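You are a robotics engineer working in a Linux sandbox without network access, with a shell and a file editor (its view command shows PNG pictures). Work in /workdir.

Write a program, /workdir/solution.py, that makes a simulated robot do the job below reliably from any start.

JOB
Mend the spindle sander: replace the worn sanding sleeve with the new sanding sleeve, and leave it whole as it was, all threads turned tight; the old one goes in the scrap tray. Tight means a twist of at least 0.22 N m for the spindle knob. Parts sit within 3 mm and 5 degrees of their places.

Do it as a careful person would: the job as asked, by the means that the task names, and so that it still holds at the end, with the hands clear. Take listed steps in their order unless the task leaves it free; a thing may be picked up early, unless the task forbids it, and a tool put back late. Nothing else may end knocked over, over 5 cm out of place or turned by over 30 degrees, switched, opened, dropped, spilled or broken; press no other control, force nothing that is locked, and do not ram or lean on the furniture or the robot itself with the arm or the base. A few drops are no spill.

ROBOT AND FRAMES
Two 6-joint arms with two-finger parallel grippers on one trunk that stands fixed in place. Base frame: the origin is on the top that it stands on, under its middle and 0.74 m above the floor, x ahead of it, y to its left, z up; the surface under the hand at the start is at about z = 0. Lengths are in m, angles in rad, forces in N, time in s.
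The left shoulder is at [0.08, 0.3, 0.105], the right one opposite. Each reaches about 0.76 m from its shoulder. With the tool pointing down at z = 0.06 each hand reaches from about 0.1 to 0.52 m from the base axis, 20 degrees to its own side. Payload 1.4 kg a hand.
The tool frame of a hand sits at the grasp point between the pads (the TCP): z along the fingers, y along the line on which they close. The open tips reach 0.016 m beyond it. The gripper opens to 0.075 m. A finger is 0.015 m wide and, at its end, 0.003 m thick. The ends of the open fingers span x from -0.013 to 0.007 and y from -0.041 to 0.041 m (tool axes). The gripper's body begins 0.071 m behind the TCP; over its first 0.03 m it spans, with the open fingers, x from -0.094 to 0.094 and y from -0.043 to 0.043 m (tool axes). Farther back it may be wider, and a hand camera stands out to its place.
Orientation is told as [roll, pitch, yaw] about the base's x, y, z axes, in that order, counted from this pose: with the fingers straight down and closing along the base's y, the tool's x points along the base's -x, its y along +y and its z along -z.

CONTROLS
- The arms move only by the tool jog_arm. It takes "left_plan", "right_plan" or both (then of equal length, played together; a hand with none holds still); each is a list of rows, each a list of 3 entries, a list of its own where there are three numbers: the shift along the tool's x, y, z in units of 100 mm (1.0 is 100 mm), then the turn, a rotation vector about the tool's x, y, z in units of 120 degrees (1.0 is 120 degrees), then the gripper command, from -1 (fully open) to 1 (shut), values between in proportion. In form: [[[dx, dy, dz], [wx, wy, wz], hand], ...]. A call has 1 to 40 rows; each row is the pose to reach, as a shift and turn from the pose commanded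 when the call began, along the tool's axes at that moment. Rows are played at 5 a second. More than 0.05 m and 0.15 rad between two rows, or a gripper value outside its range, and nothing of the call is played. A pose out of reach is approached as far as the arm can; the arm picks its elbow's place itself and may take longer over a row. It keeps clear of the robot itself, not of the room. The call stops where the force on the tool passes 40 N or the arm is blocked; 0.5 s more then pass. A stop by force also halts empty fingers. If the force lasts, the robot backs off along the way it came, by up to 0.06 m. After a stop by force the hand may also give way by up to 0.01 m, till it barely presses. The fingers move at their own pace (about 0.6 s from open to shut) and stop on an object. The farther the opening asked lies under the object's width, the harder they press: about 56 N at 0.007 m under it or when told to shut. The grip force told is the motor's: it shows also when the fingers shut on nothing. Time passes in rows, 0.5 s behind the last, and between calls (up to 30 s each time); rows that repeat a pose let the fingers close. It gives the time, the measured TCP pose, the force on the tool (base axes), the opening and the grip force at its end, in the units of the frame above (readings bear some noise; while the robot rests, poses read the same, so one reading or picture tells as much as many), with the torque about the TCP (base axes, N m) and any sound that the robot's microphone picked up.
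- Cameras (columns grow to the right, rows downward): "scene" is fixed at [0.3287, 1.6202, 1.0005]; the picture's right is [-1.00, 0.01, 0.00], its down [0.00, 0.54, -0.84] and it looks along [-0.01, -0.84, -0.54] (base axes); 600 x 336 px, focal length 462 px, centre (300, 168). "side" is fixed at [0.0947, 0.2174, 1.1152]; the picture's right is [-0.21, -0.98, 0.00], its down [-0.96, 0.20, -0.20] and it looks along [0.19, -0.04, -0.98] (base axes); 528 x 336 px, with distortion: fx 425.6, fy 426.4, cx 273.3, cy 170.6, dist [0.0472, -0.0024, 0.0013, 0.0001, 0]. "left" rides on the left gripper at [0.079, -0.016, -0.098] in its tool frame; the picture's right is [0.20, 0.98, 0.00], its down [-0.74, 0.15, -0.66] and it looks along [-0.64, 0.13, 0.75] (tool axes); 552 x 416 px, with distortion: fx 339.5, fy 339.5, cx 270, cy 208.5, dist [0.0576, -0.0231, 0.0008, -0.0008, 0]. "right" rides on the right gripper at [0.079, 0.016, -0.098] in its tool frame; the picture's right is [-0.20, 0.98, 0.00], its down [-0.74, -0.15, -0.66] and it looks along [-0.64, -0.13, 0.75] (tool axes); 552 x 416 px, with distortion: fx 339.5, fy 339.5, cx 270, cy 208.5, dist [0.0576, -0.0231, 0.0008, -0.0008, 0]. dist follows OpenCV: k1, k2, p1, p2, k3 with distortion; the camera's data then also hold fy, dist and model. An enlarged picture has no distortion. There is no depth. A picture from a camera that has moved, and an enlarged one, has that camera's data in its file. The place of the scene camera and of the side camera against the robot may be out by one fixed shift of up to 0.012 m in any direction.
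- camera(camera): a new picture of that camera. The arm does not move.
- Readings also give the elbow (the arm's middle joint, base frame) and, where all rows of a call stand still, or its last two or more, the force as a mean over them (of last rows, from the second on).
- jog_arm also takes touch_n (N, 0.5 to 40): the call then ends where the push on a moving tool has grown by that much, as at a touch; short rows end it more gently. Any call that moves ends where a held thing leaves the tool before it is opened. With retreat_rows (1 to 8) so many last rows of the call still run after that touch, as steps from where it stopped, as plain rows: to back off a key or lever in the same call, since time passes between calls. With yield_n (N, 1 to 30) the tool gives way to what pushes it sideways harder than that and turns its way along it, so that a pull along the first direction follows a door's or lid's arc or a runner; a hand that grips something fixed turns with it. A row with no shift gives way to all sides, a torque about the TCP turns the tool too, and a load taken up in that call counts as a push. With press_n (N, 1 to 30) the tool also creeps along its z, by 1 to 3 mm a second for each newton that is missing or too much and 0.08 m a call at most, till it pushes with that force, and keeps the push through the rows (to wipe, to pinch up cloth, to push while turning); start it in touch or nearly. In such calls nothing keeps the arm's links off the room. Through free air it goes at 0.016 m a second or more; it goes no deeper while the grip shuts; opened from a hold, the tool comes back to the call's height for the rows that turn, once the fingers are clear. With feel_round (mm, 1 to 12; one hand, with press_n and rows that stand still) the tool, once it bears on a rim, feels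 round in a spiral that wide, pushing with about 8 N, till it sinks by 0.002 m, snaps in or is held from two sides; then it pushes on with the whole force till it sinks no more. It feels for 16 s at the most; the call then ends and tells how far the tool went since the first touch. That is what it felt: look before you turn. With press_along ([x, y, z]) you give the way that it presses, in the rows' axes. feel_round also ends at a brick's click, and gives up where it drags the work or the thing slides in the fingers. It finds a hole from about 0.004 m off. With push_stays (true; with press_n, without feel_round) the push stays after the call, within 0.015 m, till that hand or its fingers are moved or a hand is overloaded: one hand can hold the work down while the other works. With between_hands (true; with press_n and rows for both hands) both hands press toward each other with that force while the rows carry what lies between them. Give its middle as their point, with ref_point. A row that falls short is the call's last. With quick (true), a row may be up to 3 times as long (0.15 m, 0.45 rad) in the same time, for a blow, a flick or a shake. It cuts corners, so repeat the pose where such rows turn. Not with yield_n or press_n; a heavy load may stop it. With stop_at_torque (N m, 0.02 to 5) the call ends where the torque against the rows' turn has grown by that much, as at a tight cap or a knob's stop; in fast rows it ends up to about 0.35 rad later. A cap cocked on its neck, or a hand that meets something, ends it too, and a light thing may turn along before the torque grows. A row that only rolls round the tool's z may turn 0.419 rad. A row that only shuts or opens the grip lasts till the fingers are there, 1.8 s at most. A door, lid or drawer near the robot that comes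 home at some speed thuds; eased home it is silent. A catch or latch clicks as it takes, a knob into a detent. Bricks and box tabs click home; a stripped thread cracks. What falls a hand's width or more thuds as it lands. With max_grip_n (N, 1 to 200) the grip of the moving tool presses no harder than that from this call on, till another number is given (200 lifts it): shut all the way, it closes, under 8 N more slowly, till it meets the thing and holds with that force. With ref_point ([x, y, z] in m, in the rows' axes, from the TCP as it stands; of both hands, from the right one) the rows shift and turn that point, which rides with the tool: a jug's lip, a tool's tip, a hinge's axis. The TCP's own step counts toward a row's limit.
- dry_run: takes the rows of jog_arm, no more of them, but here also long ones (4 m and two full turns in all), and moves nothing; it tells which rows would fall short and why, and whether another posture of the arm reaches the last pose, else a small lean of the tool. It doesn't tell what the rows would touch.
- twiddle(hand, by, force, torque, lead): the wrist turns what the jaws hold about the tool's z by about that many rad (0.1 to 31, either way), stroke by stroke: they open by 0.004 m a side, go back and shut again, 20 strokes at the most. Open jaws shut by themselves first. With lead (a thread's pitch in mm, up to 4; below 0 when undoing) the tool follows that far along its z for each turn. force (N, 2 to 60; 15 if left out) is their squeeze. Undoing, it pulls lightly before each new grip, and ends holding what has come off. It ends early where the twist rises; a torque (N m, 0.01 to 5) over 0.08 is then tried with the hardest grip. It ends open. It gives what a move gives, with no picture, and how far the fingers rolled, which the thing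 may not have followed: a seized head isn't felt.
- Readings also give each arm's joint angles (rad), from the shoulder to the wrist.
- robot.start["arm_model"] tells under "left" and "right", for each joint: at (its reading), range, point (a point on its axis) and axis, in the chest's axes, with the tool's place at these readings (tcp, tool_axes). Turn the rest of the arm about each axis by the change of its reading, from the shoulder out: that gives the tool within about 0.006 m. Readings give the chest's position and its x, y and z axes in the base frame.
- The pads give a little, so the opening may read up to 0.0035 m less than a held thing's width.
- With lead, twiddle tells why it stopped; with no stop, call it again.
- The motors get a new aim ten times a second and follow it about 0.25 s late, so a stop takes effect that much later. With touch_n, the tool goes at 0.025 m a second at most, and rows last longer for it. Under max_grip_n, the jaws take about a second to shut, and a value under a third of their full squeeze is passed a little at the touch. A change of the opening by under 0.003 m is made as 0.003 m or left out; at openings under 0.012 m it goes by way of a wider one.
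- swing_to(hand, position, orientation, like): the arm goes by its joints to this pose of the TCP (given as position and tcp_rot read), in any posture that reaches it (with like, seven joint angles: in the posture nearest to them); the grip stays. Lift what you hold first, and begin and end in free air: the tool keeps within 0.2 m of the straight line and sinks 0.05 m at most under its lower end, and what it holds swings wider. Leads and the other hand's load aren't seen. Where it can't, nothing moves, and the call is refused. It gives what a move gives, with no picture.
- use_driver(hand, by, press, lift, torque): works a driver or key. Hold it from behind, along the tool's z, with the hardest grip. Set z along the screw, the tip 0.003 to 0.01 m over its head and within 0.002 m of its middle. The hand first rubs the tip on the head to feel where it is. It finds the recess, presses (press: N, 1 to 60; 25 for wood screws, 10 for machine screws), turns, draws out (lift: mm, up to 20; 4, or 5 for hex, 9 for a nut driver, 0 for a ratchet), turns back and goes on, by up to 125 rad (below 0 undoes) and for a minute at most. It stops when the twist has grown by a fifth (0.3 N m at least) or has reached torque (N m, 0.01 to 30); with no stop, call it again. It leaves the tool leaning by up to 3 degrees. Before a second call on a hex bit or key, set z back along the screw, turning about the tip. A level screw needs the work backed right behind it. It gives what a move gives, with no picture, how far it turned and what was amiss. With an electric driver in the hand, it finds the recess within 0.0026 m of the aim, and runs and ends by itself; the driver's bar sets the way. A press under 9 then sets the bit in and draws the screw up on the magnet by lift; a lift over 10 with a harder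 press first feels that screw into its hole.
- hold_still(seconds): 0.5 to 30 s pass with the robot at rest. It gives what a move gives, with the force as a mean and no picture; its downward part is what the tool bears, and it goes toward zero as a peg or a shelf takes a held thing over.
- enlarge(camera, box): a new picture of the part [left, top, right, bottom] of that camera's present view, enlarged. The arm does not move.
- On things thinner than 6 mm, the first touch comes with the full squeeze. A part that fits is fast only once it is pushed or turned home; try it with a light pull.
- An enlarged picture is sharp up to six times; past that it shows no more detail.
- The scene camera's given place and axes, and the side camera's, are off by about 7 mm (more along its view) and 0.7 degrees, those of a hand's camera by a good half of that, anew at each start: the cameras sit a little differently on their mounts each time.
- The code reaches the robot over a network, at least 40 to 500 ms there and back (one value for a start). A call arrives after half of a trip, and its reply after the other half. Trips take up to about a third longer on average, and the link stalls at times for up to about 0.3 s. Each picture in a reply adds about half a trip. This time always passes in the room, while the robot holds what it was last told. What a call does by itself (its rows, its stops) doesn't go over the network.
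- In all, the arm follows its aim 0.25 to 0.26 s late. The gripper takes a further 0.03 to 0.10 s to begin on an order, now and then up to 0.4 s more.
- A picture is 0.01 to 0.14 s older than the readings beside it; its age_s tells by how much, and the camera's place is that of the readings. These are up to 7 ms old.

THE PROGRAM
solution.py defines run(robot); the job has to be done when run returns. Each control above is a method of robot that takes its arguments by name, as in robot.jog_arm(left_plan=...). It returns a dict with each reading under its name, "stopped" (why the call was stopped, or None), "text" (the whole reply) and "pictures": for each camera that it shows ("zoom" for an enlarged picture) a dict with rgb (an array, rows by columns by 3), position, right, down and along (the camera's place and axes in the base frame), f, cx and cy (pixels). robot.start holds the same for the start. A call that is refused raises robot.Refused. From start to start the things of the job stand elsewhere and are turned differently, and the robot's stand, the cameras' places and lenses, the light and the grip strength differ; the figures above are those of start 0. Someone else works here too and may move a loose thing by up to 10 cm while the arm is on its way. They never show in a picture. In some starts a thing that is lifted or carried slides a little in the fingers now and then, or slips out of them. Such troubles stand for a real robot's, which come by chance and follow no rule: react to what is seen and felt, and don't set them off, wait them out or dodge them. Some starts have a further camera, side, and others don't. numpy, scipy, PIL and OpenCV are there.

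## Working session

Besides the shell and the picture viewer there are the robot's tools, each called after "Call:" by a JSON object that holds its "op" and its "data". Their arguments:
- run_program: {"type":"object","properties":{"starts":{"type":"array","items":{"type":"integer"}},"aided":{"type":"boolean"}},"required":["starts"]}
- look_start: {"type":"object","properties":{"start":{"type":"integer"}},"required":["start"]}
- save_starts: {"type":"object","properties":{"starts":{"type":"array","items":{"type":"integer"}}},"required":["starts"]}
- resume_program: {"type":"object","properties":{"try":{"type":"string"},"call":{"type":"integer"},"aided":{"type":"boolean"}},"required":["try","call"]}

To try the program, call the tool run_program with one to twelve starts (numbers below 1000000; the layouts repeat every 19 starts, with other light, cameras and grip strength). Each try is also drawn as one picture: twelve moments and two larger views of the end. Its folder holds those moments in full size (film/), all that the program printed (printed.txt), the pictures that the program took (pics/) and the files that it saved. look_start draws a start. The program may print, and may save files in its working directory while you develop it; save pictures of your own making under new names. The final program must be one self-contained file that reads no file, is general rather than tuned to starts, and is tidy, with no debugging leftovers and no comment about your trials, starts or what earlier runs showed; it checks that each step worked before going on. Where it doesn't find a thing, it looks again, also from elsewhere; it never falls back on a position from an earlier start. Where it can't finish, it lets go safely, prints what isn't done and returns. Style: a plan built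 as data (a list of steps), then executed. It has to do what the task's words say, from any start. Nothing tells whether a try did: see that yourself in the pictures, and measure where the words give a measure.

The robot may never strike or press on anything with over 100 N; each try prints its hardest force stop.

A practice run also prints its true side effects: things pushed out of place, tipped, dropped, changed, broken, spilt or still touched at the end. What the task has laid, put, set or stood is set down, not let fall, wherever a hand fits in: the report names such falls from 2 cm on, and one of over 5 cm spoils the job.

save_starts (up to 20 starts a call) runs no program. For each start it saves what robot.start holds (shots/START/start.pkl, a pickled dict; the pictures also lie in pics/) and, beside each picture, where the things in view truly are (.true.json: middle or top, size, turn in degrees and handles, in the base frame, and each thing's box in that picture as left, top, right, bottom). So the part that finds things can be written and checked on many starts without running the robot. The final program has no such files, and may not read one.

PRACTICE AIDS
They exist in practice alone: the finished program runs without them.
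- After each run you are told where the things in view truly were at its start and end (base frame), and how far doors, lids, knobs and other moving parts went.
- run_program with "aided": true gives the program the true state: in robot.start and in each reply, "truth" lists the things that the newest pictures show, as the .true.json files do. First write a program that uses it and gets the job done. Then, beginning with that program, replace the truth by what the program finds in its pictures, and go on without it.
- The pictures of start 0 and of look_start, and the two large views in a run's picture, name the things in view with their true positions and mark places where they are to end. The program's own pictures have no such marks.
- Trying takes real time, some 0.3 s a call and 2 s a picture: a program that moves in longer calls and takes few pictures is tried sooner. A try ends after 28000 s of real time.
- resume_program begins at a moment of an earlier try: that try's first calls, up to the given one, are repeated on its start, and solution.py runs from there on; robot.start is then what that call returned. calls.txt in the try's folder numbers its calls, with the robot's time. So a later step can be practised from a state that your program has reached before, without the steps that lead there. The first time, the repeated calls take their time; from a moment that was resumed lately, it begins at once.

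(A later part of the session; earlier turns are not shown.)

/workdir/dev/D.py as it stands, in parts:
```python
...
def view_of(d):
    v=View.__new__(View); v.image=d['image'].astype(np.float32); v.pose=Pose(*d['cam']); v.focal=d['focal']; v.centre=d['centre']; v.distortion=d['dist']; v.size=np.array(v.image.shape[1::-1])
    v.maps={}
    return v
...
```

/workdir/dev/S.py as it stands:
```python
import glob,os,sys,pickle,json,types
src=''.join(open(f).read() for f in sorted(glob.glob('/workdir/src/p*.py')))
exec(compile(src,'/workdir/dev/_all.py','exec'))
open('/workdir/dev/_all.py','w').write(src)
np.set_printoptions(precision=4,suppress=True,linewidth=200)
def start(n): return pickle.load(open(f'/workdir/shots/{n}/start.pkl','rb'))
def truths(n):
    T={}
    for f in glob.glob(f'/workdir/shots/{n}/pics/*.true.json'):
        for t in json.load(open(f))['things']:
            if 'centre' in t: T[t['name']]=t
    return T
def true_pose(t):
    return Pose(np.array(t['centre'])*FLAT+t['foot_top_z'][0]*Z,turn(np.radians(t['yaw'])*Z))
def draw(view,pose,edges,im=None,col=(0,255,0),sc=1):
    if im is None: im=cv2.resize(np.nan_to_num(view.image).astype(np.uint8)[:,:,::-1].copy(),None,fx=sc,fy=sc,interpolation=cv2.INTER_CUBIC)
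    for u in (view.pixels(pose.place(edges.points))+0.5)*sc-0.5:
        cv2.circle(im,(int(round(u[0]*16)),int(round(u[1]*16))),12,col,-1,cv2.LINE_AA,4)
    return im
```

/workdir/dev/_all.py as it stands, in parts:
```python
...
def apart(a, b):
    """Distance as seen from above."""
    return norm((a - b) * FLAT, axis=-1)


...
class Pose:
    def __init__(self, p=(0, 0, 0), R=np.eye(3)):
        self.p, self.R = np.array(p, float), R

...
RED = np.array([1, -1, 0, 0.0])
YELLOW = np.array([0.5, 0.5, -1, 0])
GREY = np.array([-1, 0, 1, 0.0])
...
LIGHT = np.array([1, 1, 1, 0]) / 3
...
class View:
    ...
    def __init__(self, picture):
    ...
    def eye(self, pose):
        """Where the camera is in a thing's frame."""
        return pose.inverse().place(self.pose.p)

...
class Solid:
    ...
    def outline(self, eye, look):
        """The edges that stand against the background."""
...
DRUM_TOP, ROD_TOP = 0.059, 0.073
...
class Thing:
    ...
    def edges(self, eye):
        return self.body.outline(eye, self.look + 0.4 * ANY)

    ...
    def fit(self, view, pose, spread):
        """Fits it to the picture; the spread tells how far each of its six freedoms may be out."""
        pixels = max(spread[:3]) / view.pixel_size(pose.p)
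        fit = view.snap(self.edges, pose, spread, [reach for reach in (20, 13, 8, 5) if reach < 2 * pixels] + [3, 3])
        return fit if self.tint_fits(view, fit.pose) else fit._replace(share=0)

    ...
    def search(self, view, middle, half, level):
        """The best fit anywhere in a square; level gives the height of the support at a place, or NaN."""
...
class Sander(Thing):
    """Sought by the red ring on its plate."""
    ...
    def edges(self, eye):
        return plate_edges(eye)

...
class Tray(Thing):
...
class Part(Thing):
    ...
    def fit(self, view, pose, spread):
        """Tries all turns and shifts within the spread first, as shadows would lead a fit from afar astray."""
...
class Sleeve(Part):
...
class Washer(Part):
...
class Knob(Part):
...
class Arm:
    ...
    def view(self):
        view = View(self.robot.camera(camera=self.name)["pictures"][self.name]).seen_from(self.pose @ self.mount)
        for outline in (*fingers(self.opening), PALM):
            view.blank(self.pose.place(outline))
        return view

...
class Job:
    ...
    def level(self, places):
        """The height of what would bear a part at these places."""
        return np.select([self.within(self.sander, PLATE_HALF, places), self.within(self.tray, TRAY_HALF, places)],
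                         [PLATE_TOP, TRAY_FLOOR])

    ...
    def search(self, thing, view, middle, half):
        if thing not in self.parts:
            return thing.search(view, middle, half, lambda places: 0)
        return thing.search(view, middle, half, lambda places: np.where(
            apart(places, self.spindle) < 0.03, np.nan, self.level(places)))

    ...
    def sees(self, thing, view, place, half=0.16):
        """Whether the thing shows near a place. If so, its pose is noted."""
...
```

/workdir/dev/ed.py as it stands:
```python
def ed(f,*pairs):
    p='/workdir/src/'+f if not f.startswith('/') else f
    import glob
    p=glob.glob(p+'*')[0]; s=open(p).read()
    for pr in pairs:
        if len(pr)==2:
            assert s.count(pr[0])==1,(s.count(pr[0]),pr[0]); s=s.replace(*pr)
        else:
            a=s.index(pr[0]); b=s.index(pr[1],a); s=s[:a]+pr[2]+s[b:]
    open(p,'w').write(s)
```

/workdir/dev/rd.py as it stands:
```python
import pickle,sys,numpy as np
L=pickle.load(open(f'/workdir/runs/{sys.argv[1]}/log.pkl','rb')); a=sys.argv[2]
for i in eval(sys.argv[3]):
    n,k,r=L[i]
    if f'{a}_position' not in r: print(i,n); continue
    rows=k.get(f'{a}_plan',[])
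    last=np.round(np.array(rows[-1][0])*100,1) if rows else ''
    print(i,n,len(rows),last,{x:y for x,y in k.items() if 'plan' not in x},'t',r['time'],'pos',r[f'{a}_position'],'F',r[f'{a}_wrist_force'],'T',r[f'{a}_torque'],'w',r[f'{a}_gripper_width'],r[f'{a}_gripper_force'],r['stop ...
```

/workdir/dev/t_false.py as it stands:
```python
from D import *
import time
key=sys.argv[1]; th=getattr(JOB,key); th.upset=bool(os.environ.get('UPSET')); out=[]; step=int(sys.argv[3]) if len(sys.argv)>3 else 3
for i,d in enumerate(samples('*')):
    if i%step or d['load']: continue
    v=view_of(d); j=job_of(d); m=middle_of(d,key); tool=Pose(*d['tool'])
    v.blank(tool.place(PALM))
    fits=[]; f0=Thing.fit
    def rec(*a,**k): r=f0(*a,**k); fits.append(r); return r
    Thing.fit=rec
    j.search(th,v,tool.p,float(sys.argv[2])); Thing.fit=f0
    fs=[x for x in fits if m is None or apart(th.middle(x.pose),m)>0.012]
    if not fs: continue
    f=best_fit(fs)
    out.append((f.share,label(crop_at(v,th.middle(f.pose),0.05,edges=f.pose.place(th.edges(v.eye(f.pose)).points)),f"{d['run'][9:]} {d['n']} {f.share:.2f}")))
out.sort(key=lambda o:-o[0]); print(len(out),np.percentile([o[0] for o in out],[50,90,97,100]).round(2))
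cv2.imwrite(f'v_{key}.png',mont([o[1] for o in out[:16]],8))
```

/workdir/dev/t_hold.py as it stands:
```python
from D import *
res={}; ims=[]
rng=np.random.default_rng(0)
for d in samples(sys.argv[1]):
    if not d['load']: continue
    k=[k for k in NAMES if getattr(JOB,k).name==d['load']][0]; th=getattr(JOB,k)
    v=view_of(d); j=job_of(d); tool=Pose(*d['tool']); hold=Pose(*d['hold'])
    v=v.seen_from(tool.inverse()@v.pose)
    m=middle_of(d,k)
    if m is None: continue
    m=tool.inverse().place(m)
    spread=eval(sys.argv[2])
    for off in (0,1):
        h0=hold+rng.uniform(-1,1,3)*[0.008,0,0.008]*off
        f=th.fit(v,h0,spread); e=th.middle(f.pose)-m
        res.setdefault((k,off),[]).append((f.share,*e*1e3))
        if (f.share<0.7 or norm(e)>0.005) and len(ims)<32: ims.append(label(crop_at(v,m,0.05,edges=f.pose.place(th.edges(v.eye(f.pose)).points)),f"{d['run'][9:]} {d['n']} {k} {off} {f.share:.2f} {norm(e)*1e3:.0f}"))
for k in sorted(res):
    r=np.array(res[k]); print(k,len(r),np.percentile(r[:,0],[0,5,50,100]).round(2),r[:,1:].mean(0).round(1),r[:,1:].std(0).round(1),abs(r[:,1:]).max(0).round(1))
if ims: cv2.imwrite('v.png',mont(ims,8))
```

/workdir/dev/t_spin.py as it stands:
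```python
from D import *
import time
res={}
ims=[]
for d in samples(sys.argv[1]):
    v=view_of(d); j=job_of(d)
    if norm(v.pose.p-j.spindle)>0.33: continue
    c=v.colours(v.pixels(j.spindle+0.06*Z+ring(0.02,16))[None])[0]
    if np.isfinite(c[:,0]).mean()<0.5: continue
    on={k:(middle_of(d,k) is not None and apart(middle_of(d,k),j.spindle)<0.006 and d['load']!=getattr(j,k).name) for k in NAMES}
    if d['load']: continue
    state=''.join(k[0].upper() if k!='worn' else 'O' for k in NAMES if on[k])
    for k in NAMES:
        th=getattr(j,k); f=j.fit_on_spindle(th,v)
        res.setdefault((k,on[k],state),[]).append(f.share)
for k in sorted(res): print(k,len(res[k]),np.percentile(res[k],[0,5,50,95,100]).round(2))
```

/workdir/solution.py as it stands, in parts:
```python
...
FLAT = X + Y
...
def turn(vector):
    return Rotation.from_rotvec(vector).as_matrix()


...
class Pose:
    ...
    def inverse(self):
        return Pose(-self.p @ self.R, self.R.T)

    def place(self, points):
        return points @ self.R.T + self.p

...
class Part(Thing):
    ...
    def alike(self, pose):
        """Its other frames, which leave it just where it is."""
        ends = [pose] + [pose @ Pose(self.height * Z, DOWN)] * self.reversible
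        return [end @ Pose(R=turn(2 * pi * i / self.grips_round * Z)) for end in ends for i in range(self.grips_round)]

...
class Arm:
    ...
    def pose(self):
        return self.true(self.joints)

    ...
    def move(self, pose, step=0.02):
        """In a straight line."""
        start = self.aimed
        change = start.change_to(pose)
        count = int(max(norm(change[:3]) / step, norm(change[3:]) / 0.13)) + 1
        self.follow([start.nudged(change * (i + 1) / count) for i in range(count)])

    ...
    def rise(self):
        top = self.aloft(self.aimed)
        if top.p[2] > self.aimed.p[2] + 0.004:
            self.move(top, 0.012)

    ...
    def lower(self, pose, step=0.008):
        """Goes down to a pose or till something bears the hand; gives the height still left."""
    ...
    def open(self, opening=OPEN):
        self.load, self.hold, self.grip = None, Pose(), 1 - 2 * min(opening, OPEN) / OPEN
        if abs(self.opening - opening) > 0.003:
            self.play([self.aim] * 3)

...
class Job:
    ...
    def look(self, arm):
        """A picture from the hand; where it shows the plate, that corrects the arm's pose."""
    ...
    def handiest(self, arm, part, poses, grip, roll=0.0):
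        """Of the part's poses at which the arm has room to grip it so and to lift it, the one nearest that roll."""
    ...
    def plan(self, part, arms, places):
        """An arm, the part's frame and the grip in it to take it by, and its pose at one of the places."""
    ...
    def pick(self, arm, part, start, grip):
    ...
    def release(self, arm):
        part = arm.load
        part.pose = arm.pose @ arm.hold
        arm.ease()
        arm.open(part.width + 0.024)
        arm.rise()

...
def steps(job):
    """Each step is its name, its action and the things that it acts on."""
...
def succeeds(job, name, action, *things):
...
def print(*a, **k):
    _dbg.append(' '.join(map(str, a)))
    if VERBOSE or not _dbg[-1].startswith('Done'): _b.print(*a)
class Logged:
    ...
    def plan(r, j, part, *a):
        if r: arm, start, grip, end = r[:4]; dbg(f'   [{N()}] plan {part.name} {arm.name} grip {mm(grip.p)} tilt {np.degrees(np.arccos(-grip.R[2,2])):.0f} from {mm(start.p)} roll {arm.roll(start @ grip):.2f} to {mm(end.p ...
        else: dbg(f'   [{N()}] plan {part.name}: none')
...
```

```bash
cd /workdir && for n in 0 1 7 12; do echo == $n; grep -n -B8 -A3 "lay the knob aside" runs/022_start$n/printed.txt | head -14| cut -c1-200; done; cd dev; python3 rd.py 022_start15 right "range(276,286)"; python3 rd.py 022_start15 right "range(306,313)"; python3 rd.py 022_start14 right "range(288,295)"; ls ../runs/022_start15/film
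```

```text
== 0
85-   [144] comes off True
86-Done: unscrew the knob
87-   [148] sight left n 166 [ 3.3 -1.6  0.9] [-0.27  0.11 -0.01]
88-   [148] hold [ 0.2 -0.1 21.6] knob share 0.78 n 28 at [244.4 264.7  86.3] tilt 0.7 err [-1.  -0.2 -0.5] truetilt 1 z [0.086, 0.115]
89-   [155] lower left -0.1 lag [ 0.7 -0.8  0.4] miss [0.2 0.  0.1]
90-   [158] lower left 12.0 lag [ 1.1 -0.8  6.4] miss [ -0.1  -0.2 -12. ]
91-   [162] sight left n 169 [ 0.8  0.8 -0.3] [-0.09 -0.1  -0.01]
92-   [162] search knob share 0.41 n 22 at [239.2 272.8  15.4] tilt 0.0 err [-3.3  5.5  0.6] truetilt 0 z [0.014, 0.042]
93:lay the knob aside: the knob is not where it should be
94-   [166] sight left n 171 [ 0.3 -0.3  0.4] [-0.1  -0.    0.04]
95-   [166] spindle knob share 0.18 n 8 at [268.5 165.9  68.7] tilt 0.0 err [  26.1 -101.4   53.9] truetilt 0 z [0.014, 0.042]
96-   [166] search knob share 0.30 n 20 at [237.4 271.9  14.7] tilt 0.1 err [-5.1  4.6 -0. ] truetilt 0 z [0.014, 0.042]
--
103-   [175] spindle knob share 0.16 n 9 at [268.3 165.2  64.3] tilt 0.0 err [  25.9 -102.    49.6] truetilt 0 z [0.014, 0.042]
== 1
84-   [140] comes off True
85-Done: unscrew the knob
86-   [144] sight right n 169 [-0.3  0.5 -0. ] [-0.09  0.03 -0.06]
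87-   [144] hold [ 0.9  0.1 22.3] knob share 0.76 n 27 at [ 234.8 -138.8   84.5] tilt 0.9 err [-0.4 -1.1 -0.3] truetilt 1 z [0.084, 0.113]
88-   [151] lower left 0.3 lag [-0.3 -0.7  1.7] miss [ 0.6  0.8 -0.3]
89-   [154] lower left 11.8 lag [0.4 0.9 7.2] miss [ -0.3  -0.7 -11.8]
90-   [158] sight right n 154 [ 1.1 -0.7 -0.3] [ 0.03  0.01 -0.38]
91-   [158] search knob share 0.43 n 26 at [ 233.2 -137.4   14.2] tilt 0.0 err [-3.1  0.  -0.5] truetilt 0 z [0.014, 0.042]
92:lay the knob aside: the knob is not where it should be
93-   [162] sight right n 161 [-0.5  1.   0.5] [ 0.04 -0.02  0.39]
94-   [162] spindle knob share 0.40 n 17 at [267.6 -37.6  64.1] tilt 0.0 err [31.3 99.9 49.4] truetilt 0 z [0.014, 0.042]
95-   [162] search knob share 0.91 n 53 at [ 235.9 -138.4   14.4] tilt 0.1 err [-0.3 -0.9 -0.3] truetilt 0 z [0.014, 0.042]
96-   [164] plan knob right grip [ 0.  0. 22.] tilt 0 from [ 235.9 -138.4   14.4] roll 0.33 to [ 235.3 -137.5   14. ] roll 0.05
97-   [167] sight right n 161 [ 0.2 -0.5 -0.2] [-0.04  0.05 -0.23]
== 7
84-   [142] comes off True
85-Done: unscrew the knob
86-   [146] sight left n 164 [0.4 0.2 0.6] [ 0.17  0.13 -0.32]
87-   [146] hold [ 0.4  0.1 22.9] knob share 0.75 n 28 at [235.9 281.7  86.3] tilt 0.5 err [-0.8 -0.  -0.5] truetilt 1 z [0.086, 0.114]
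88-   [153] lower left -0.1 lag [0.  1.4 0.9] miss [ 0.6 -0.2  0.1]
89-   [156] lower left 11.7 lag [0.7 1.3 6.7] miss [ -0.3   0.1 -11.7]
90-   [160] sight left n 160 [ 0.3  0.3 -0.1] [-0.08 -0.03  0.15]
91-   [160] search knob share 0.35 n 22 at [231.6 286.9  13.8] tilt 0.0 err [-5.   4.2 -1. ] truetilt 0 z [0.014, 0.042]
92:lay the knob aside: the knob is not where it should be
93-   [164] sight left n 174 [0.7 0.3 0.1] [-0.06 -0.07 -0.09]
94-   [164] spindle knob share 0.23 n 10 at [271.  182.5  68.9] tilt 0.0 err [  34.4 -100.2   54.2] truetilt 0 z [0.014, 0.042]
95-   [164] search knob share 0.34 n 22 at [232.  286.6  13.7] tilt 0.1 err [-4.6  3.9 -1. ] truetilt 0 z [0.014, 0.042]
--
105-   [179] search knob share 0.36 n 18 at [300.1 430.8  16.2] tilt 89.9 err [ 73.6 139.5 -11.8] truetilt 0 z [0.014, 0.042]
== 12
92-   [148] comes off True
93-Done: unscrew the knob
94-   [152] sight right n 181 [-0.9 -1.  -1.7] [-0.61  0.19 -0.22]
95-   [152] hold [ 0.8 -0.1 20.5] knob share 0.73 n 27 at [ 193.2 -150.2   83. ] tilt 0.8 err [-0.7 -0.2 -0.7] truetilt 1 z [0.082, 0.111]
96-   [159] lower left -0.2 lag [ 0.6  0.3 -0.1] miss [0.2 0.  0.2]
97-   [162] lower left 11.9 lag [1.1 1.2 5.9] miss [ -0.3  -0.6 -11.9]
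98-   [166] sight right n 179 [ 0.9  0.8 -0.4] [-0.26 -0.09 -0.12]
99-   [166] search knob share 0.39 n 22 at [ 190.9 -149.7   14.7] tilt 0.1 err [-5.  -0.9 -0. ] truetilt 0 z [0.014, 0.042]
100:lay the knob aside: the knob is not where it should be
101-   [170] sight right n 209 [-0.9  0.9  0.3] [-0.07  0.09  0.01]
102-   [170] spindle knob share 0.00 n 0 at [ 287.7 -196.1   70. ] tilt 0.0 err [ 91.8 -47.4  55.3] truetilt 0 z [0.014, 0.042]
103-   [170] search knob share 0.45 n 29 at [ 201.6 -131.8   29.3] tilt 89.9 err [-2.7  6.7  1.3] truetilt 0 z [0.014, 0.042]
104-   [173] search knob share 0.65 n 42 at [ 416.9 -515.     0.4] tilt 0.1 err [ 221.1 -366.3  -14.3] truetilt 0 z [0.014, 0.042]
105-   [173] search knob share 0.66 n 43 at [634.4 242.7  15.3] tilt 90.0 err [425.3 390.  -12.7] truetilt 0 z [0.014, 0.042]
276 jog_arm 3 [-0.  -0.2  8. ] {} t 469.5 pos [0.304, -0.1393, 0.0307] F [-0.5, 1.2, 0.9] T [-0.05, -0.01, 0.02] w 0.0726 0.1 
277 jog_arm 1 [0.1 0.1 2.8] {} t 470.4 pos [0.3042, -0.1393, 0.0305] F [1.5, 0.5, 4.0] T [-0.13, -0.01, 0.01] w 0.0726 0.1 
278 jog_arm 1 [0.2 0.1 2.6] {} t 471.4 pos [0.3041, -0.1391, 0.0305] F [0.9, 1.9, 5.0] T [-0.14, -0.04, 0.04] w 0.0726 0.0 
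279 camera
280 jog_arm 1 [ 0.1  0.7 -0. ] {} t 472.7 pos [0.3039, -0.1388, 0.0304] F [1.8, 1.5, 5.2] T [-0.16, 0.01, 0.03] w 0.0726 0.0 
281 jog_arm 3 [0. 0. 0.] {'max_grip_n': 20} t 476.2 pos [0.3044, -0.1386, 0.0302] F [1.0, -0.2, 4.2] T [-0.1, 0.0, 0.03] w 0.0448 17.7 
282 jog_arm 4 [  0.2  -0.1 -14. ] {} t 477.7 pos [0.3028, -0.1398, 0.0348] F [-0.9, -0.2, -2.5] T [0.02, -0.01, 0.0] w 0.0448 16.9 
283 jog_arm 6 [  1.1  -0.2 -65.3] {} t 479.7 pos [0.3031, -0.1398, 0.0984] F [-0.2, 0.0, -2.2] T [0.01, -0.02, -0.02] w 0.0448 17.2 
284 jog_arm 5 [-22.  101.7  -1.1] {} t 482.4 pos [0.272, -0.0396, 0.1022] F [0.5, 0.2, 1.3] T [0.0, -0.02, 0.06] w 0.0239 0.0 stopped in row 5 (right hand): the held thing left the tool; the commanded pose is now the measured one
285 jog_arm 0  {} t 483.9 pos [0.2723, -0.0395, 0.1022] F [-0.1, 0.4, -0.1] T [-0.03, 0.01, -0.01] w 0.0 0.0 
306 jog_arm 1 [ 0.2 -0.4  3.7] {} t 505.3 pos [0.3002, -0.0785, 0.0305] F [2.0, 0.5, 4.1] T [-0.17, 0.01, 0.01] w 0.075 0.0 
307 camera
308 jog_arm 1 [ 0.1  0.6 -0. ] {} t 506.6 pos [0.3003, -0.0786, 0.0306] F [0.8, 0.9, 3.3] T [-0.19, 0.03, -0.02] w 0.075 0.0 
309 jog_arm 3 [0. 0. 0.] {'max_grip_n': 20} t 510.1 pos [0.2991, -0.0798, 0.0302] F [-0.6, 0.6, 2.9] T [-0.13, 0.03, 0.01] w 0.046 16.5 
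310 jog_arm 4 [  0.1  -0.2 -14. ] {} t 511.6 pos [0.2995, -0.0803, 0.0366] F [-1.2, -1.2, -1.1] T [0.0, 0.0, -0.02] w 0.046 16.7 
311 jog_arm 6 [  0.6  -0.9 -64. ] {} t 514.0 pos [0.3003, -0.0808, 0.0841] F [4.2, 4.1, 0.3] T [0.0, 0.04, -0.05] w 0.0253 0.0 stopped in row 5 (right hand): the held thing left the tool; the commanded pose is now the measured one
312 jog_arm 4 [  0.3  -0.6 -36.4] {} t 515.6 pos [0.2983, -0.0807, 0.1196] F [-5.1, -3.7, -2.8] T [0.02, -0.02, 0.04] w 0.0 28.2 
288 jog_arm 1 [ 0.9 -0.7  2.7] {} t 477.9 pos [0.3037, -0.1314, 0.0302] F [1.2, 2.1, 4.7] T [0.01, 0.1, 0.01] w 0.0726 0.0 
289 camera
290 jog_arm 1 [ 1.6  0.2 -0. ] {} t 479.2 pos [0.3035, -0.1313, 0.0303] F [0.2, 0.5, 4.7] T [-0.09, 0.03, 0.03] w 0.0726 0.0 
291 jog_arm 3 [0. 0. 0.] {'max_grip_n': 20} t 481.9 pos [0.3034, -0.131, 0.0303] F [1.1, 1.1, 5.2] T [-0.06, 0.06, 0.01] w 0.0448 19.7 
292 jog_arm 4 [ -0.3   0.3 -14. ] {} t 483.4 pos [0.301, -0.1335, 0.0354] F [-1.1, 0.3, -1.8] T [0.0, -0.01, 0.02] w 0.0446 19.5 
293 jog_arm 6 [ -1.3   1.6 -66.1] {} t 485.5 pos [0.301, -0.1346, 0.0895] F [2.2, 1.6, 0.1] T [0.02, 0.02, -0.02] w 0.0207 0.0 stopped in row 5 (right hand): the held thing left the tool; the commanded pose is now the measured one
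294 jog_arm 0  {} t 486.8 pos [0.3008, -0.1343, 0.0894] F [0.6, 0.3, -0.7] T [0.02, 0.02, -0.02] w 0.0 38.1 
00_0s.png
01_21s.png
02_49s.png
03_66s.png
04_96s.png
05_135s.png
06_174s.png
07_217s.png
08_281s.png
09_351s.png
10_439s.png
11_517s.png
```

```bash
cd /workdir && for r in runs/022*; do echo "== $r: $(grep -h " hold " $r/printed.txt | sed 's/.*hold \(\[[^]]*\]\) \([a-z]*\).* tilt \([0-9.]*\) err.*/\2\1t\3/' | tr '\n' ' ')"; done
```

```text
== runs/022_start0: knob[ 0.2 -0.1 21.6]t0.7 
== runs/022_start1: knob[ 0.9  0.1 22.3]t0.9 
== runs/022_start12: knob[ 0.8 -0.1 20.5]t0.8 
== runs/022_start14: knob[-0.9 -0.  20.9]t0.2 washer[-0.1 -0.  10. ]t0.1 worn[-1.2  0.2 32.9]t0.3 new[-1.3 -0.2 39.6]t0.7 
== runs/022_start15: knob[ 1.1 -0.  20.7]t0.1 washer[-1.2  0.  12. ]t0.3 worn[-0.   0.1 32.6]t0.5 new[ 0.2 -0.1 32.8]t0.3 
== runs/022_start18: knob[ 1.4  0.  20.2]t0.3 washer[-0.4  0.  11.1]t0.4 worn[-1.6  0.2 31.3]t0.3 new[-0.2  0.  33.3]t0.3 washer[ 0.8  0.  16. ]t0.3 knob[-1.7  0.4 21.7]t0.5 
== runs/022_start2: 
== runs/022_start3: knob[ 0.5 -0.  21.9]t0.1 washer[-0.2 -0.  12.3]t0.0 worn[-1.9  0.1 31.2]t0.2 new[-0.3 -0.  34.1]t0.4 washer[ 1.   0.1 15.5]t0.9 knob[-0.5  0.4 20.3]t0.9 
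== runs/022_start4: knob[ 0.1 -0.1 23. ]t1.2 washer[-0.  -0.1 10.8]t0.3 worn[-0.8  0.  33.5]t0.3 new[-0.7 -0.  31.3]t0.6 
== runs/022_start5: knob[ 0.3 -0.1 22.2]t0.4 washer[-0.   0.  11.3]t0.3 worn[ 0.4 -0.1 31.6]t3.1 new[-0.3 -0.1 34. ]t0.3 washer[ 2.8  0.  15.7]t0.4 knob[-0.1  0.5 21.4]t0.6 
== runs/022_start6: knob[ 1.3 -0.1 22.2]t0.2 washer[-1.   0.  12.6]t0.2 
== runs/022_start7: knob[ 0.4  0.1 22.9]t0.5 
```

```bash
cd /workdir && cp runs/022_start15/solution.py solution.py && tail -5 solution.py && cat >> solution.py <<'EOF'

REPLAY, UPTO = '022_start15', 267
def _run(robot):
    job = Job(robot); plan = steps(job)
    for step in plan[:9]: succeeds(job, *step)
    w = job.washer; arm = job.worker
    def W():
        t = [t for t in robot.start['truth'] if t['name'] == 'spindle knob'][0]
        return job.sander.pose @ Pose(np.array(t['centre']) * FLAT, turn(np.radians(t['yaw'] + 90) * Z)).inverse()
    def state(tag):
        job.look(arm); t = robot.fresh.get('spindle washer')
        if not t: print('EXP', tag, 'unseen'); return
        c = W().place(np.array(t['centre']))
        print('EXP', tag, 'in hand', np.round(arm.pose.inverse().place(c) * 1e3, 1), 'tilt', t['tilt'], 'z', t['foot_top_z'], 'open', arm.opening)
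        return c
    Job.confirm = lambda job, arm, part, pose, near: setattr(part, 'pose', Pose(state('confirm') * FLAT + pose.p[2] * Z, pose.R)) or part.pose
    Job.lift = lambda job, arm: arm.move(arm.aimed + 0.022 * Z, 0.004)
    for force in (20, 6, 10, 40, 200, 20):
        w.force = force; print('EXP force', force)
        try:
            grip = w.grip(0, 0); start = job.handiest(arm, w, w.alike(w.pose), grip)
            job.pick(arm, w, start, grip); state('lifted')
            robot.hold_still(seconds=4); state('waited')
            for k in range(3):
                arm.move(arm.aimed + 0.04 * Z, 0.012); arm.move(arm.aimed + -0.04 * Z, 0.012); state('moved')
            arm.lower(start @ grip + -0.004 * Z, 0.004); job.release(arm)
        except Trouble as e:
            print('EXP trouble', e); arm.open(); arm.rise()
        c = state('after')
        if c is not None: w.pose = Pose(c * FLAT + 0.014 * Z)
EOF
```

```text
        if robot is not None: pickle.dump(bot.log, open('log.pkl', 'wb')); pickle.dump(bot.fits, open('fits.pkl', 'wb'))
    return bot
ATTEMPTS = 3
REPLAY, UPTO = None, 0
NOSIDE, VERBOSE = False, False
```

Call:
{"op": "resume_program", "data": {"try": "022_start15", "call": 267, "aided": true}}

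```text
start 15: the program ran to its end; ended at 704 s after 190 calls; force stops 0; side effects: none; picture: runs/024_start15/film.png
truly, at the start (base frame, m): new sanding sleeve middle [0.19, -0.228, 0.025], turned 14.0 degrees; spindle washer middle [0.27, -0.035, 0.061], turned -90.0 degrees; spindle knob middle [0.27, -0.035, 0.077], turned -90.0 degrees; worn sanding sleeve middle [0.27, -0.035, 0.033], turned -90.0 degrees; scrap tray top [0.441, 0.251, 0.004], turned -114.0 degrees; scrap tray middle [0.441, 0.251, 0.02], turned -114.0 degrees; wide sanding sleeve middle [0.36, -0.375, 0.025], turned -90.0 degrees; spindle sander leaflet middle [0.596, -0.134, 0.133], turned -72.0 degrees; maple shelf bracket middle [0.698, 0.383, 0.01], turned -82.0 degrees; cherry shelf bracket middle [0.694, -0.465, 0.01], turned -104.0 degrees
truly, at the end (base frame, m): sanding drum middle [0.27, -0.035, 0.033], turned -90.0 degrees; new sanding sleeve middle [0.27, -0.035, 0.033], turned 45.0 degrees; spindle washer middle [0.3, -0.139, 0.016], turned -105.0 degrees; spindle knob middle [0.238, -0.135, 0.028], turned -165.0 degrees; worn sanding sleeve middle [0.438, 0.252, 0.029], turned -28.0 degrees; scrap tray top [0.441, 0.251, 0.004], turned -114.0 degrees; wide sanding sleeve middle [0.36, -0.375, 0.025], turned -90.0 degrees; scrap tray middle [0.441, 0.251, 0.02], turned -114.0 degrees; spindle sander leaflet middle [0.596, -0.134, 0.133], turned -72.0 degrees
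4 -0.7  6. ] miss [-0.   0.5 -2.3]
EXP confirm in hand [-0.2  0.4 13.3] tilt 0 z [0.014, 0.018] open 0.073
   [362] closed right on washer 0.0445
EXP lifted in hand [-0.9 -0.1 13.7] tilt 1 z [0.026, 0.031] open 0.0445
EXP waited in hand [-0.9 -0.1 13.7] tilt 1 z [0.026, 0.031] open 0.0445
EXP moved in hand [-0.1 -0.8 13.3] tilt 0 z [0.03, 0.035] open 0.0445
EXP moved in hand [-0.3 -0.6 13.7] tilt 0 z [0.03, 0.034] open 0.0445
EXP moved in hand [ 0.1 -0.2 14.2] tilt 0 z [0.03, 0.035] open 0.0445
   [381] lower left 6.3 lag [0.7 0.1 8. ] miss [-0.3 -0.2 -6.3]
   [385] sight right n 119 [0.  0.1 0.4] [-0.04 -0.01  0.02]
EXP after in hand [ -1.5   2.  100.9] tilt 0 z [0.014, 0.018] open 0.0695
EXP force 200
   [389] sight right n 119 [-0.  -0.5 -0.4] [-0.06 -0.04 -0.05]
EXP confirm in hand [ -1.4   1.9 101.2] tilt 0 z [0.014, 0.018] open 0.0726
   [395] lower left 2.3 lag [ 1.7 -0.1  5.8] miss [-0.5 -0.3 -2.3]
EXP confirm in hand [ 0.7  0.  13.3] tilt 0 z [0.014, 0.018] open 0.0724
   [398] closed right on washer 0.0445
EXP lifted in hand [-0.5  0.4 13.4] tilt 1 z [0.026, 0.031] open 0.0445
EXP waited in hand [-0.5  0.4 13.4] tilt 1 z [0.026, 0.031] open 0.0445
EXP moved in hand [ 0.6 -0.5 14. ] tilt 1 z [0.031, 0.036] open 0.0445
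EXP moved in hand [ 0.8 -0.6 14.1] tilt 1 z [0.03, 0.035] open 0.0443
EXP moved in hand [ 1.3 -0.9 14.5] tilt 1 z [0.03, 0.034] open 0.0443
   [417] lower left 6.3 lag [1.1 0.4 7.8] miss [-0.7 -0.5 -6.3]
   [421] sight right n 119 [ 0.2  0.2 -0.2] [-0.    0.05 -0.05]
EXP after in hand [ -0.7   0.3 100.5] tilt 0 z [0.014, 0.018] open 0.0693
EXP force 20
   [425] sight right n 121 [-0.3  0.3  0.1] [0.01 0.   0.11]
EXP confirm in hand [ -1.    0.2 101. ] tilt 0 z [0.014, 0.018] open 0.0733
   [431] lower left 2.2 lag [1.  0.3 6. ] miss [-0.6 -0.3 -2.2]
EXP confirm in hand [ 0.7  0.  13.2] tilt 0 z [0.014, 0.018] open 0.0733
   [434] closed right on washer 0.0448
EXP lifted in hand [ 0.7 -0.3 13.4] tilt 1 z [0.025, 0.03] open 0.0448
EXP waited in hand [-0.2 -0.8 13.4] tilt 1 z [0.025, 0.031] open 0.0448
EXP moved in hand [ 0.4 -0.2 13.5] tilt 1 z [0.03, 0.034] open 0.0448
EXP moved in hand [ 1.1 -0.6 13.6] tilt 0 z [0.03, 0.035] open 0.0448
EXP moved in hand [ 0.8 -0.9 13.2] tilt 0 z [0.031, 0.035] open 0.0448
   [453] lower left 6.0 lag [0.9 0.2 7.8] miss [-0.1  0.1 -6. ]
   [457] sight right n 129 [ 0.1  0.  -0.2] [ 0.14 -0.03 -0.02]
EXP after in hand [ -1.9  -4.1 100.4] tilt 0 z [0.014, 0.018] open 0.0688
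calls 458 pictures 88 cpu 12
```

```bash
cd /workdir && grep "EXP\|STOP\|closed" runs/024_start15/printed.txt | tail -75 | head -48
```

```text
   [50] closed right on knob 0.0312
   [58] closed right on knob 0.0312
   [66] closed right on knob 0.0314
   [74] closed right on knob 0.0312
   [82] closed right on knob 0.0312
   [90] closed right on knob 0.0312
   [98] closed right on knob 0.0312
   [107] closed right on knob 0.031
   [115] closed right on knob 0.0312
   [123] closed right on knob 0.0312
   [131] closed right on knob 0.0312
   [139] closed right on knob 0.0312
   [172] closed right on washer 0.045
   [206] closed left on worn sleeve 0.0429
   [244] closed right on new sleeve 0.0428
EXP force 20
EXP confirm in hand [ -0.3   0.2 102.7] tilt 0 z [0.014, 0.018] open 0.0728
EXP confirm in hand [ 1.2 -0.1 13.3] tilt 0 z [0.014, 0.018] open 0.0726
   [280] closed right on washer 0.0448
EXP lifted in hand [ 0.6 -0.9 14.1] tilt 2 z [0.024, 0.03] open 0.0448
EXP waited in hand [ 0.6 -0.9 14.1] tilt 2 z [0.025, 0.03] open 0.0448
EXP moved in hand [ 0.7 -0.8 13.9] tilt 1 z [0.029, 0.034] open 0.0448
EXP moved in hand [ 0.8 -1.3 13. ] tilt 1 z [0.029, 0.034] open 0.0448
      STOP 291 stopped in row 4 (right hand): the held thing left the tool; the commanded pose is now the measured one
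EXP trouble the washer slipped out of the fingers
EXP after in hand [ -2.7   1.2 101. ] tilt 0 z [0.014, 0.018] open 0.075
EXP force 6
EXP confirm in hand [  0.6   0.8 103.8] tilt 0 z [0.014, 0.018] open 0.075
EXP confirm in hand [ 0.3  0.4 13.1] tilt 0 z [0.014, 0.018] open 0.0749
   [306] closed right on washer 0.045
EXP lifted in hand [-0.4 -0.5 13.8] tilt 1 z [0.025, 0.031] open 0.045
EXP waited in hand [-0.4 -0.5 13.8] tilt 1 z [0.026, 0.031] open 0.045
      STOP 311 stopped in row 4 (right hand): the held thing left the tool; the commanded pose is now the measured one
EXP trouble the washer slipped out of the fingers
EXP after in hand [ -1.9   0.8 100.3] tilt 0 z [0.014, 0.018] open 0.0747
EXP force 10
EXP confirm in hand [ -1.7   0.8 101.2] tilt 0 z [0.014, 0.018] open 0.0747
EXP confirm in hand [ 0.4  0.  13.1] tilt 0 z [0.014, 0.018] open 0.0705
   [326] closed right on washer 0.0448
EXP lifted in hand [-0.   0.3 13.6] tilt 1 z [0.025, 0.03] open 0.0448
EXP waited in hand [-0.9 -0.2 13.6] tilt 1 z [0.025, 0.03] open 0.0448
EXP moved in hand [-0.4 -0.3 13.9] tilt 0 z [0.03, 0.034] open 0.0448
EXP moved in hand [-0.  -0.3 13.5] tilt 0 z [0.031, 0.035] open 0.0448
EXP moved in hand [-0.2 -0.2 13.8] tilt 0 z [0.03, 0.034] open 0.0448
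EXP after in hand [ -0.1   1.3 100.9] tilt 0 z [0.014, 0.018] open 0.069
EXP force 40
EXP confirm in hand [  0.    1.3 102. ] tilt 0 z [0.014, 0.018] open 0.073
EXP confirm in hand [-0.2  0.4 13.3] tilt 0 z [0.014, 0.018] open 0.073
```

```bash
cd /workdir/dev && export OPENBLAS_NUM_THREADS=1 && python3 - <<'EOF'
from ed import ed
ed('p2',('''        self.maps = {}

''','''        self.light = np.log(np.median(self.image[::4, ::4, 1]) + 8)
        self.maps = {}

'''))
ed('p3',
('''    Its look tells how it stands out; its tint bounds the logarithms of red and blue over green.
''','''    Its look tells how it stands out. Its tint bounds the logarithms of red over green, of blue over
    green, and of green over the picture's usual green.
'''),
('''    pose = None   ''','''    pure = 0.25             # the share of its face that must have its tint
    pose = None   '''),
('''        """Whether its colour, where that shows best''','''    def fit(self, view, pose, spread):
        """Fits it''','''        edges = self.body.outline(view.eye(pose), self.look)
        inside = [edges.points - depth * edges.outward for depth in (0.001, 0.003, 0.006)]
        tones = view.tones(pose.place(np.concatenate(inside)))
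        red, green, blue = tones[np.isfinite(tones[:, 0])].T
        tints, (low, high) = np.c_[red - green, blue - green, green - view.light], np.transpose(self.tint)
        return len(tints) >= 20 and np.all((low < tints) & (tints < high), axis=1).mean() > self.pure

'''),
("    step, enough = 0.012, 0.35\n","    step, enough, pure = 0.012, 0.35, 0.15\n"),
('''    Its holds are the heights over its foot and the tilts of the tool at which it can be gripped.
''','''    Each of its holds is a height over its foot, a tilt of the tool and how far beyond the TCP it is gripped.
'''),
("    bite = 0.0              # how far beyond the TCP it is gripped\n",""),
('''    def grip(self, height, tilt):''','''    def grip(self, height, tilt, bite):'''),
("self.bite * axes","bite * axes"),
('''    width, force = 0.0416, 15
    holds = [*product((0.034, 0.052), (0, 0.2, 0.4, -0.3, 0.6, -0.5)), (0.036, 0.9), (0.036, -0.75)]
''','''    width, force, enough = 0.0416, 15, 0.6
    holds = [*product((0.034, 0.052), (0, 0.2, 0.4, -0.3, 0.6, -0.5), [0]), (0.036, 0.9, 0), (0.036, -0.75, 0)]
'''),
('''    width, force, bite = 0.045, 20, 0.013
    holds = list(product([0.0], (0, 0.2, -0.2, 0.4)))
''','''    width, force, enough, pure = 0.045, 35, 0.55, 0.6
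    holds = list(product([0], (0, 0.2, -0.2, 0.4), [0.013]))
'''),
('''    width, force = 0.031, 30
    holds = list(product([0.022], (0, 0.2, 0.4, -0.3)))
''','''    width, force, enough, pure = 0.031, 30, 0.5, 0.7
    holds = list(product([0.022], (0, 0.2, 0.4, -0.3), [0]))
'''),
)
ed('p5',
('''NEUTRAL = ((-0.2, 0.25), (-0.5, 0.2))
''',''),
('''        self.sander = Sander(''','''        self.parts =''','''        self.sander = Sander("sander", RED, ((0.3, 3), (-0.5, 0.2), (-4, 4)))
        self.tray = Tray("scrap tray", YELLOW, ((-0.05, 0.45), (-3, -0.5), (-4, 4)))
        self.new = Sleeve("new sleeve", RED, ((0.33, 3), (-0.8, 0.1), (-4, 4)))
        self.worn = Sleeve("worn sleeve", -LIGHT, ((-0.08, 0.33), (-0.5, 0.12), (-4, -0.2)))
        self.washer = Washer("washer", GREY, ((-0.13, 0.16), (-0.22, 0.15), (-1.1, 4)))
        self.knob = Knob("knob", -LIGHT, ((-0.18, 0.22), (-0.35, 0.18), (-4, -0.5)))
'''),
('''        if thing not in self.parts:
            return thing.search''','''    def sees(''','''        def level(places):
            """Leaves out places beyond the arms' reach, and those that the spindle hides."""
            sights = [places + (view.pose.p - places) * z / view.pose.p[2] for z in (0, 0.03, DRUM_TOP, ROD_TOP)]
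            hidden = np.min(apart(np.array(sights), self.spindle), axis=0) < 0.015
            far = np.min([apart(places, arm.foot) for arm in self.arms], axis=0) > 0.6
            return np.where(hidden | far, np.nan, self.level(places))

        return thing.search(view, middle, half, level if thing in self.parts else lambda places: 0)

    def fit_on_spindle(self, part, view):
        low = min(part.seat, Knob.tight)
        spread = [0.001, 0.001, (part.mouth - low) / 2 + 0.002, 0.005, 0.005, 3.4 / part.grips_round]
        return part.fit(view, Pose(self.spindle + (low + part.mouth) / 2 * Z), spread)

'''))
EOF
sed -i 's/    v.maps={}/    v.maps={}; v.light=np.log(np.nanmedian(v.image[::4,::4,1])+8)/' D.py
sed -i 's/    v=view_of(d); j=job_of(d)$/    v=view_of(d); j=job_of(d); v.blank(Pose(*d["tool"]).place(PALM))/' t_spin.py
(python3 t_spin.py '*' > a.txt 2>&1 &); python3 t_hold.py '*' "[0.012,0.001,0.012,0.02,0.3,0.02]"; python3 t_false.py washer 0.16;  python3 t_false.py knob 0.16; sleep 20; cat a.txt
```

```text
('knob', 0) 14 [0.52 0.57 0.72 0.82] [ 0.3 -0.1  1.5] [2.1 0.4 2. ] [7.1 0.8 8.6]
('knob', 1) 14 [0.54 0.59 0.72 0.82] [ 0.3 -0.1  1.5] [1.7 0.4 1.7] [5.9 0.8 7.3]
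('new', 0) 6 [0.71 0.71 0.73 0.76] [-0.1 -0.2  0.3] [0.2 0.2 0.3] [0.4 0.6 0.8]
('new', 1) 6 [0.71 0.71 0.73 0.76] [-0.1 -0.3  0.3] [0.3 0.2 0.3] [0.5 0.6 0.7]
('washer', 0) 10 [0.65 0.66 0.86 0.88] [ 0.4 -0.1  1. ] [1.3 0.3 1.2] [2.4 0.5 3.9]
('washer', 1) 10 [0.58 0.61 0.85 0.88] [ 0.4 -0.1  1.2] [1.4 0.3 1.7] [2.5 0.5 4.2]
('worn', 0) 12 [0.74 0.74 0.75 0.78] [0.9 3.8 1.2] [0.7 2.7 1.1] [1.8 9.3 2.4]
('worn', 1) 12 [0.74 0.74 0.76 0.79] [0.9 3.8 1.2] [0.7 2.7 1.1] [1.8 9.3 2.4]
155 [0.33 0.42 0.47 0.54]
155 [0.26 0.47 0.57 0.67]
('knob', np.False_, 'N') 26 [0.   0.   0.   0.31 0.32]
('knob', np.False_, 'NW') 5 [0.   0.   0.   0.31 0.33]
('knob', np.False_, 'O') 25 [0.   0.   0.   0.26 0.35]
('knob', np.False_, 'OW') 38 [0.   0.   0.   0.28 0.32]
('knob', True, 'NWK') 39 [0.69 0.71 0.79 0.83 0.84]
('knob', True, 'OWK') 177 [0.52 0.77 0.85 0.97 0.99]
('new', np.False_, 'O') 25 [0. 0. 0. 0. 0.]
('new', np.False_, 'OW') 38 [0. 0. 0. 0. 0.]
('new', np.False_, 'OWK') 177 [0. 0. 0. 0. 0.]
('new', True, 'N') 26 [0.73 0.74 0.93 0.96 0.96]
('new', True, 'NW') 5 [0.42 0.43 0.48 0.53 0.53]
('new', True, 'NWK') 39 [0.44 0.45 0.49 0.54 0.54]
('washer', np.False_, 'N') 26 [0.   0.   0.   0.   0.54]
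('washer', np.False_, 'O') 25 [0.   0.   0.47 0.55 0.55]
('washer', True, 'NW') 5 [0.78 0.78 0.82 0.86 0.86]
('washer', True, 'NWK') 39 [0.   0.   0.52 0.61 0.71]
('washer', True, 'OW') 38 [0.59 0.69 0.76 0.83 0.85]
('washer', True, 'OWK') 177 [0.   0.   0.45 0.6  0.66]
('worn', np.False_, 'N') 26 [0.   0.   0.   0.8  0.95]
('worn', np.False_, 'NW') 5 [0.   0.08 0.48 0.53 0.53]
('worn', np.False_, 'NWK') 39 [0.44 0.45 0.49 0.54 0.54]
('worn', True, 'O') 25 [0.8  0.81 0.88 0.94 0.95]
('worn', True, 'OW') 38 [0.38 0.41 0.47 0.54 0.58]
('worn', True, 'OWK') 177 [0.33 0.43 0.49 0.54 0.6 ]
```

```bash
cd /workdir/dev && export OPENBLAS_NUM_THREADS=1 && python3 - <<'EOF'
from ed import ed
ed('p3',
('''    green, and of green over the picture's usual green.
''','''    green, and of green over the picture's usual green; pure is the share of its face that must keep to them.
'''),
('''    pure = 0.25             # the share of its face that must have its tint
''',''),
('''    def __init__(self, name, look, tint):
        self.name, self.look, self.tint = name, look, tint''','''    def __init__(self, name, look, tint, pure):
        self.name, self.look, self.tint, self.pure = name, look, tint, pure'''),
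("step, enough, pure = 0.012, 0.35, 0.15","step, enough = 0.012, 0.35"),
("width, force, enough, pure = 0.045, 35, 0.55, 0.6","width, force, enough = 0.045, 35, 0.57"),
("width, force, enough, pure = 0.031, 30, 0.5, 0.7","width, force, enough = 0.031, 30, 0.5"),
("scores -= 0.01 * (norm(shifts / spread[:3], axis=1) + norm(change / spread[3:]))","scores -= 0.04 * (norm(shifts / spread[:3], axis=1) + norm(change / spread[3:]))"),
)
ed('p5',
('''        self.sander = Sander(''','''        self.parts =''','''        self.sander = Sander("sander", RED, ((0.3, 3), (-0.5, 0.2), (-4, 4)), 0.25)
        self.tray = Tray("scrap tray", YELLOW, ((-0.05, 0.45), (-3, -0.5), (-4, 4)), 0.15)
        self.new = Sleeve("new sleeve", RED, ((0.33, 3), (-0.8, 0.1), (-4, 4)), 0.3)
        self.worn = Sleeve("worn sleeve", -LIGHT, ((-0.08, 0.33), (-0.5, 0.12), (-4, -0.2)), 0.6)
        self.washer = Washer("washer", GREY, ((-0.13, 0.16), (-0.22, 0.15), (-1.1, 4)), 0.6)
        self.knob = Knob("knob", -LIGHT, ((-0.18, 0.22), (-0.35, 0.18), (-4, -0.5)), 0.7)
'''))
EOF
sed -i 's/\[0.008,0,0.008\]/[0.002,0,0.008]/' t_hold.py
python3 t_hold.py '*' "[0.006,0.001,0.012,0.02,0.3,0.02]"
```

```text
('knob', 0) 14 [0.57 0.59 0.72 0.82] [ 0.8 -0.   1. ] [0.4 0.5 0.5] [1.5 0.8 1.9]
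('knob', 1) 14 [0.58 0.6  0.71 0.82] [0.6 0.  1.1] [0.5 0.5 0.7] [1.3 0.9 2.9]
('new', 0) 6 [0.71 0.72 0.73 0.76] [ 0.5 -0.3 -0.8] [0.7 0.4 1.7] [1.6 0.9 3.4]
('new', 1) 6 [0.71 0.71 0.73 0.76] [ 0.2 -0.2 -0.2] [0.6 0.2 1.3] [1.5 0.6 3. ]
('washer', 0) 10 [0.66 0.67 0.86 0.87] [ 0.5 -0.1  1. ] [1.2 0.3 1.3] [2.4 0.6 3.9]
('washer', 1) 10 [0.65 0.66 0.86 0.88] [0.8 0.  0.4] [1.  0.3 0.7] [2.5 0.5 1.8]
('worn', 0) 12 [0.74 0.74 0.75 0.78] [0.9 3.8 1.2] [0.7 2.7 1.1] [1.8 9.3 2.4]
('worn', 1) 12 [0.74 0.74 0.76 0.79] [0.9 3.8 1.2] [0.7 2.7 1.1] [1.8 9.3 2.4]
```

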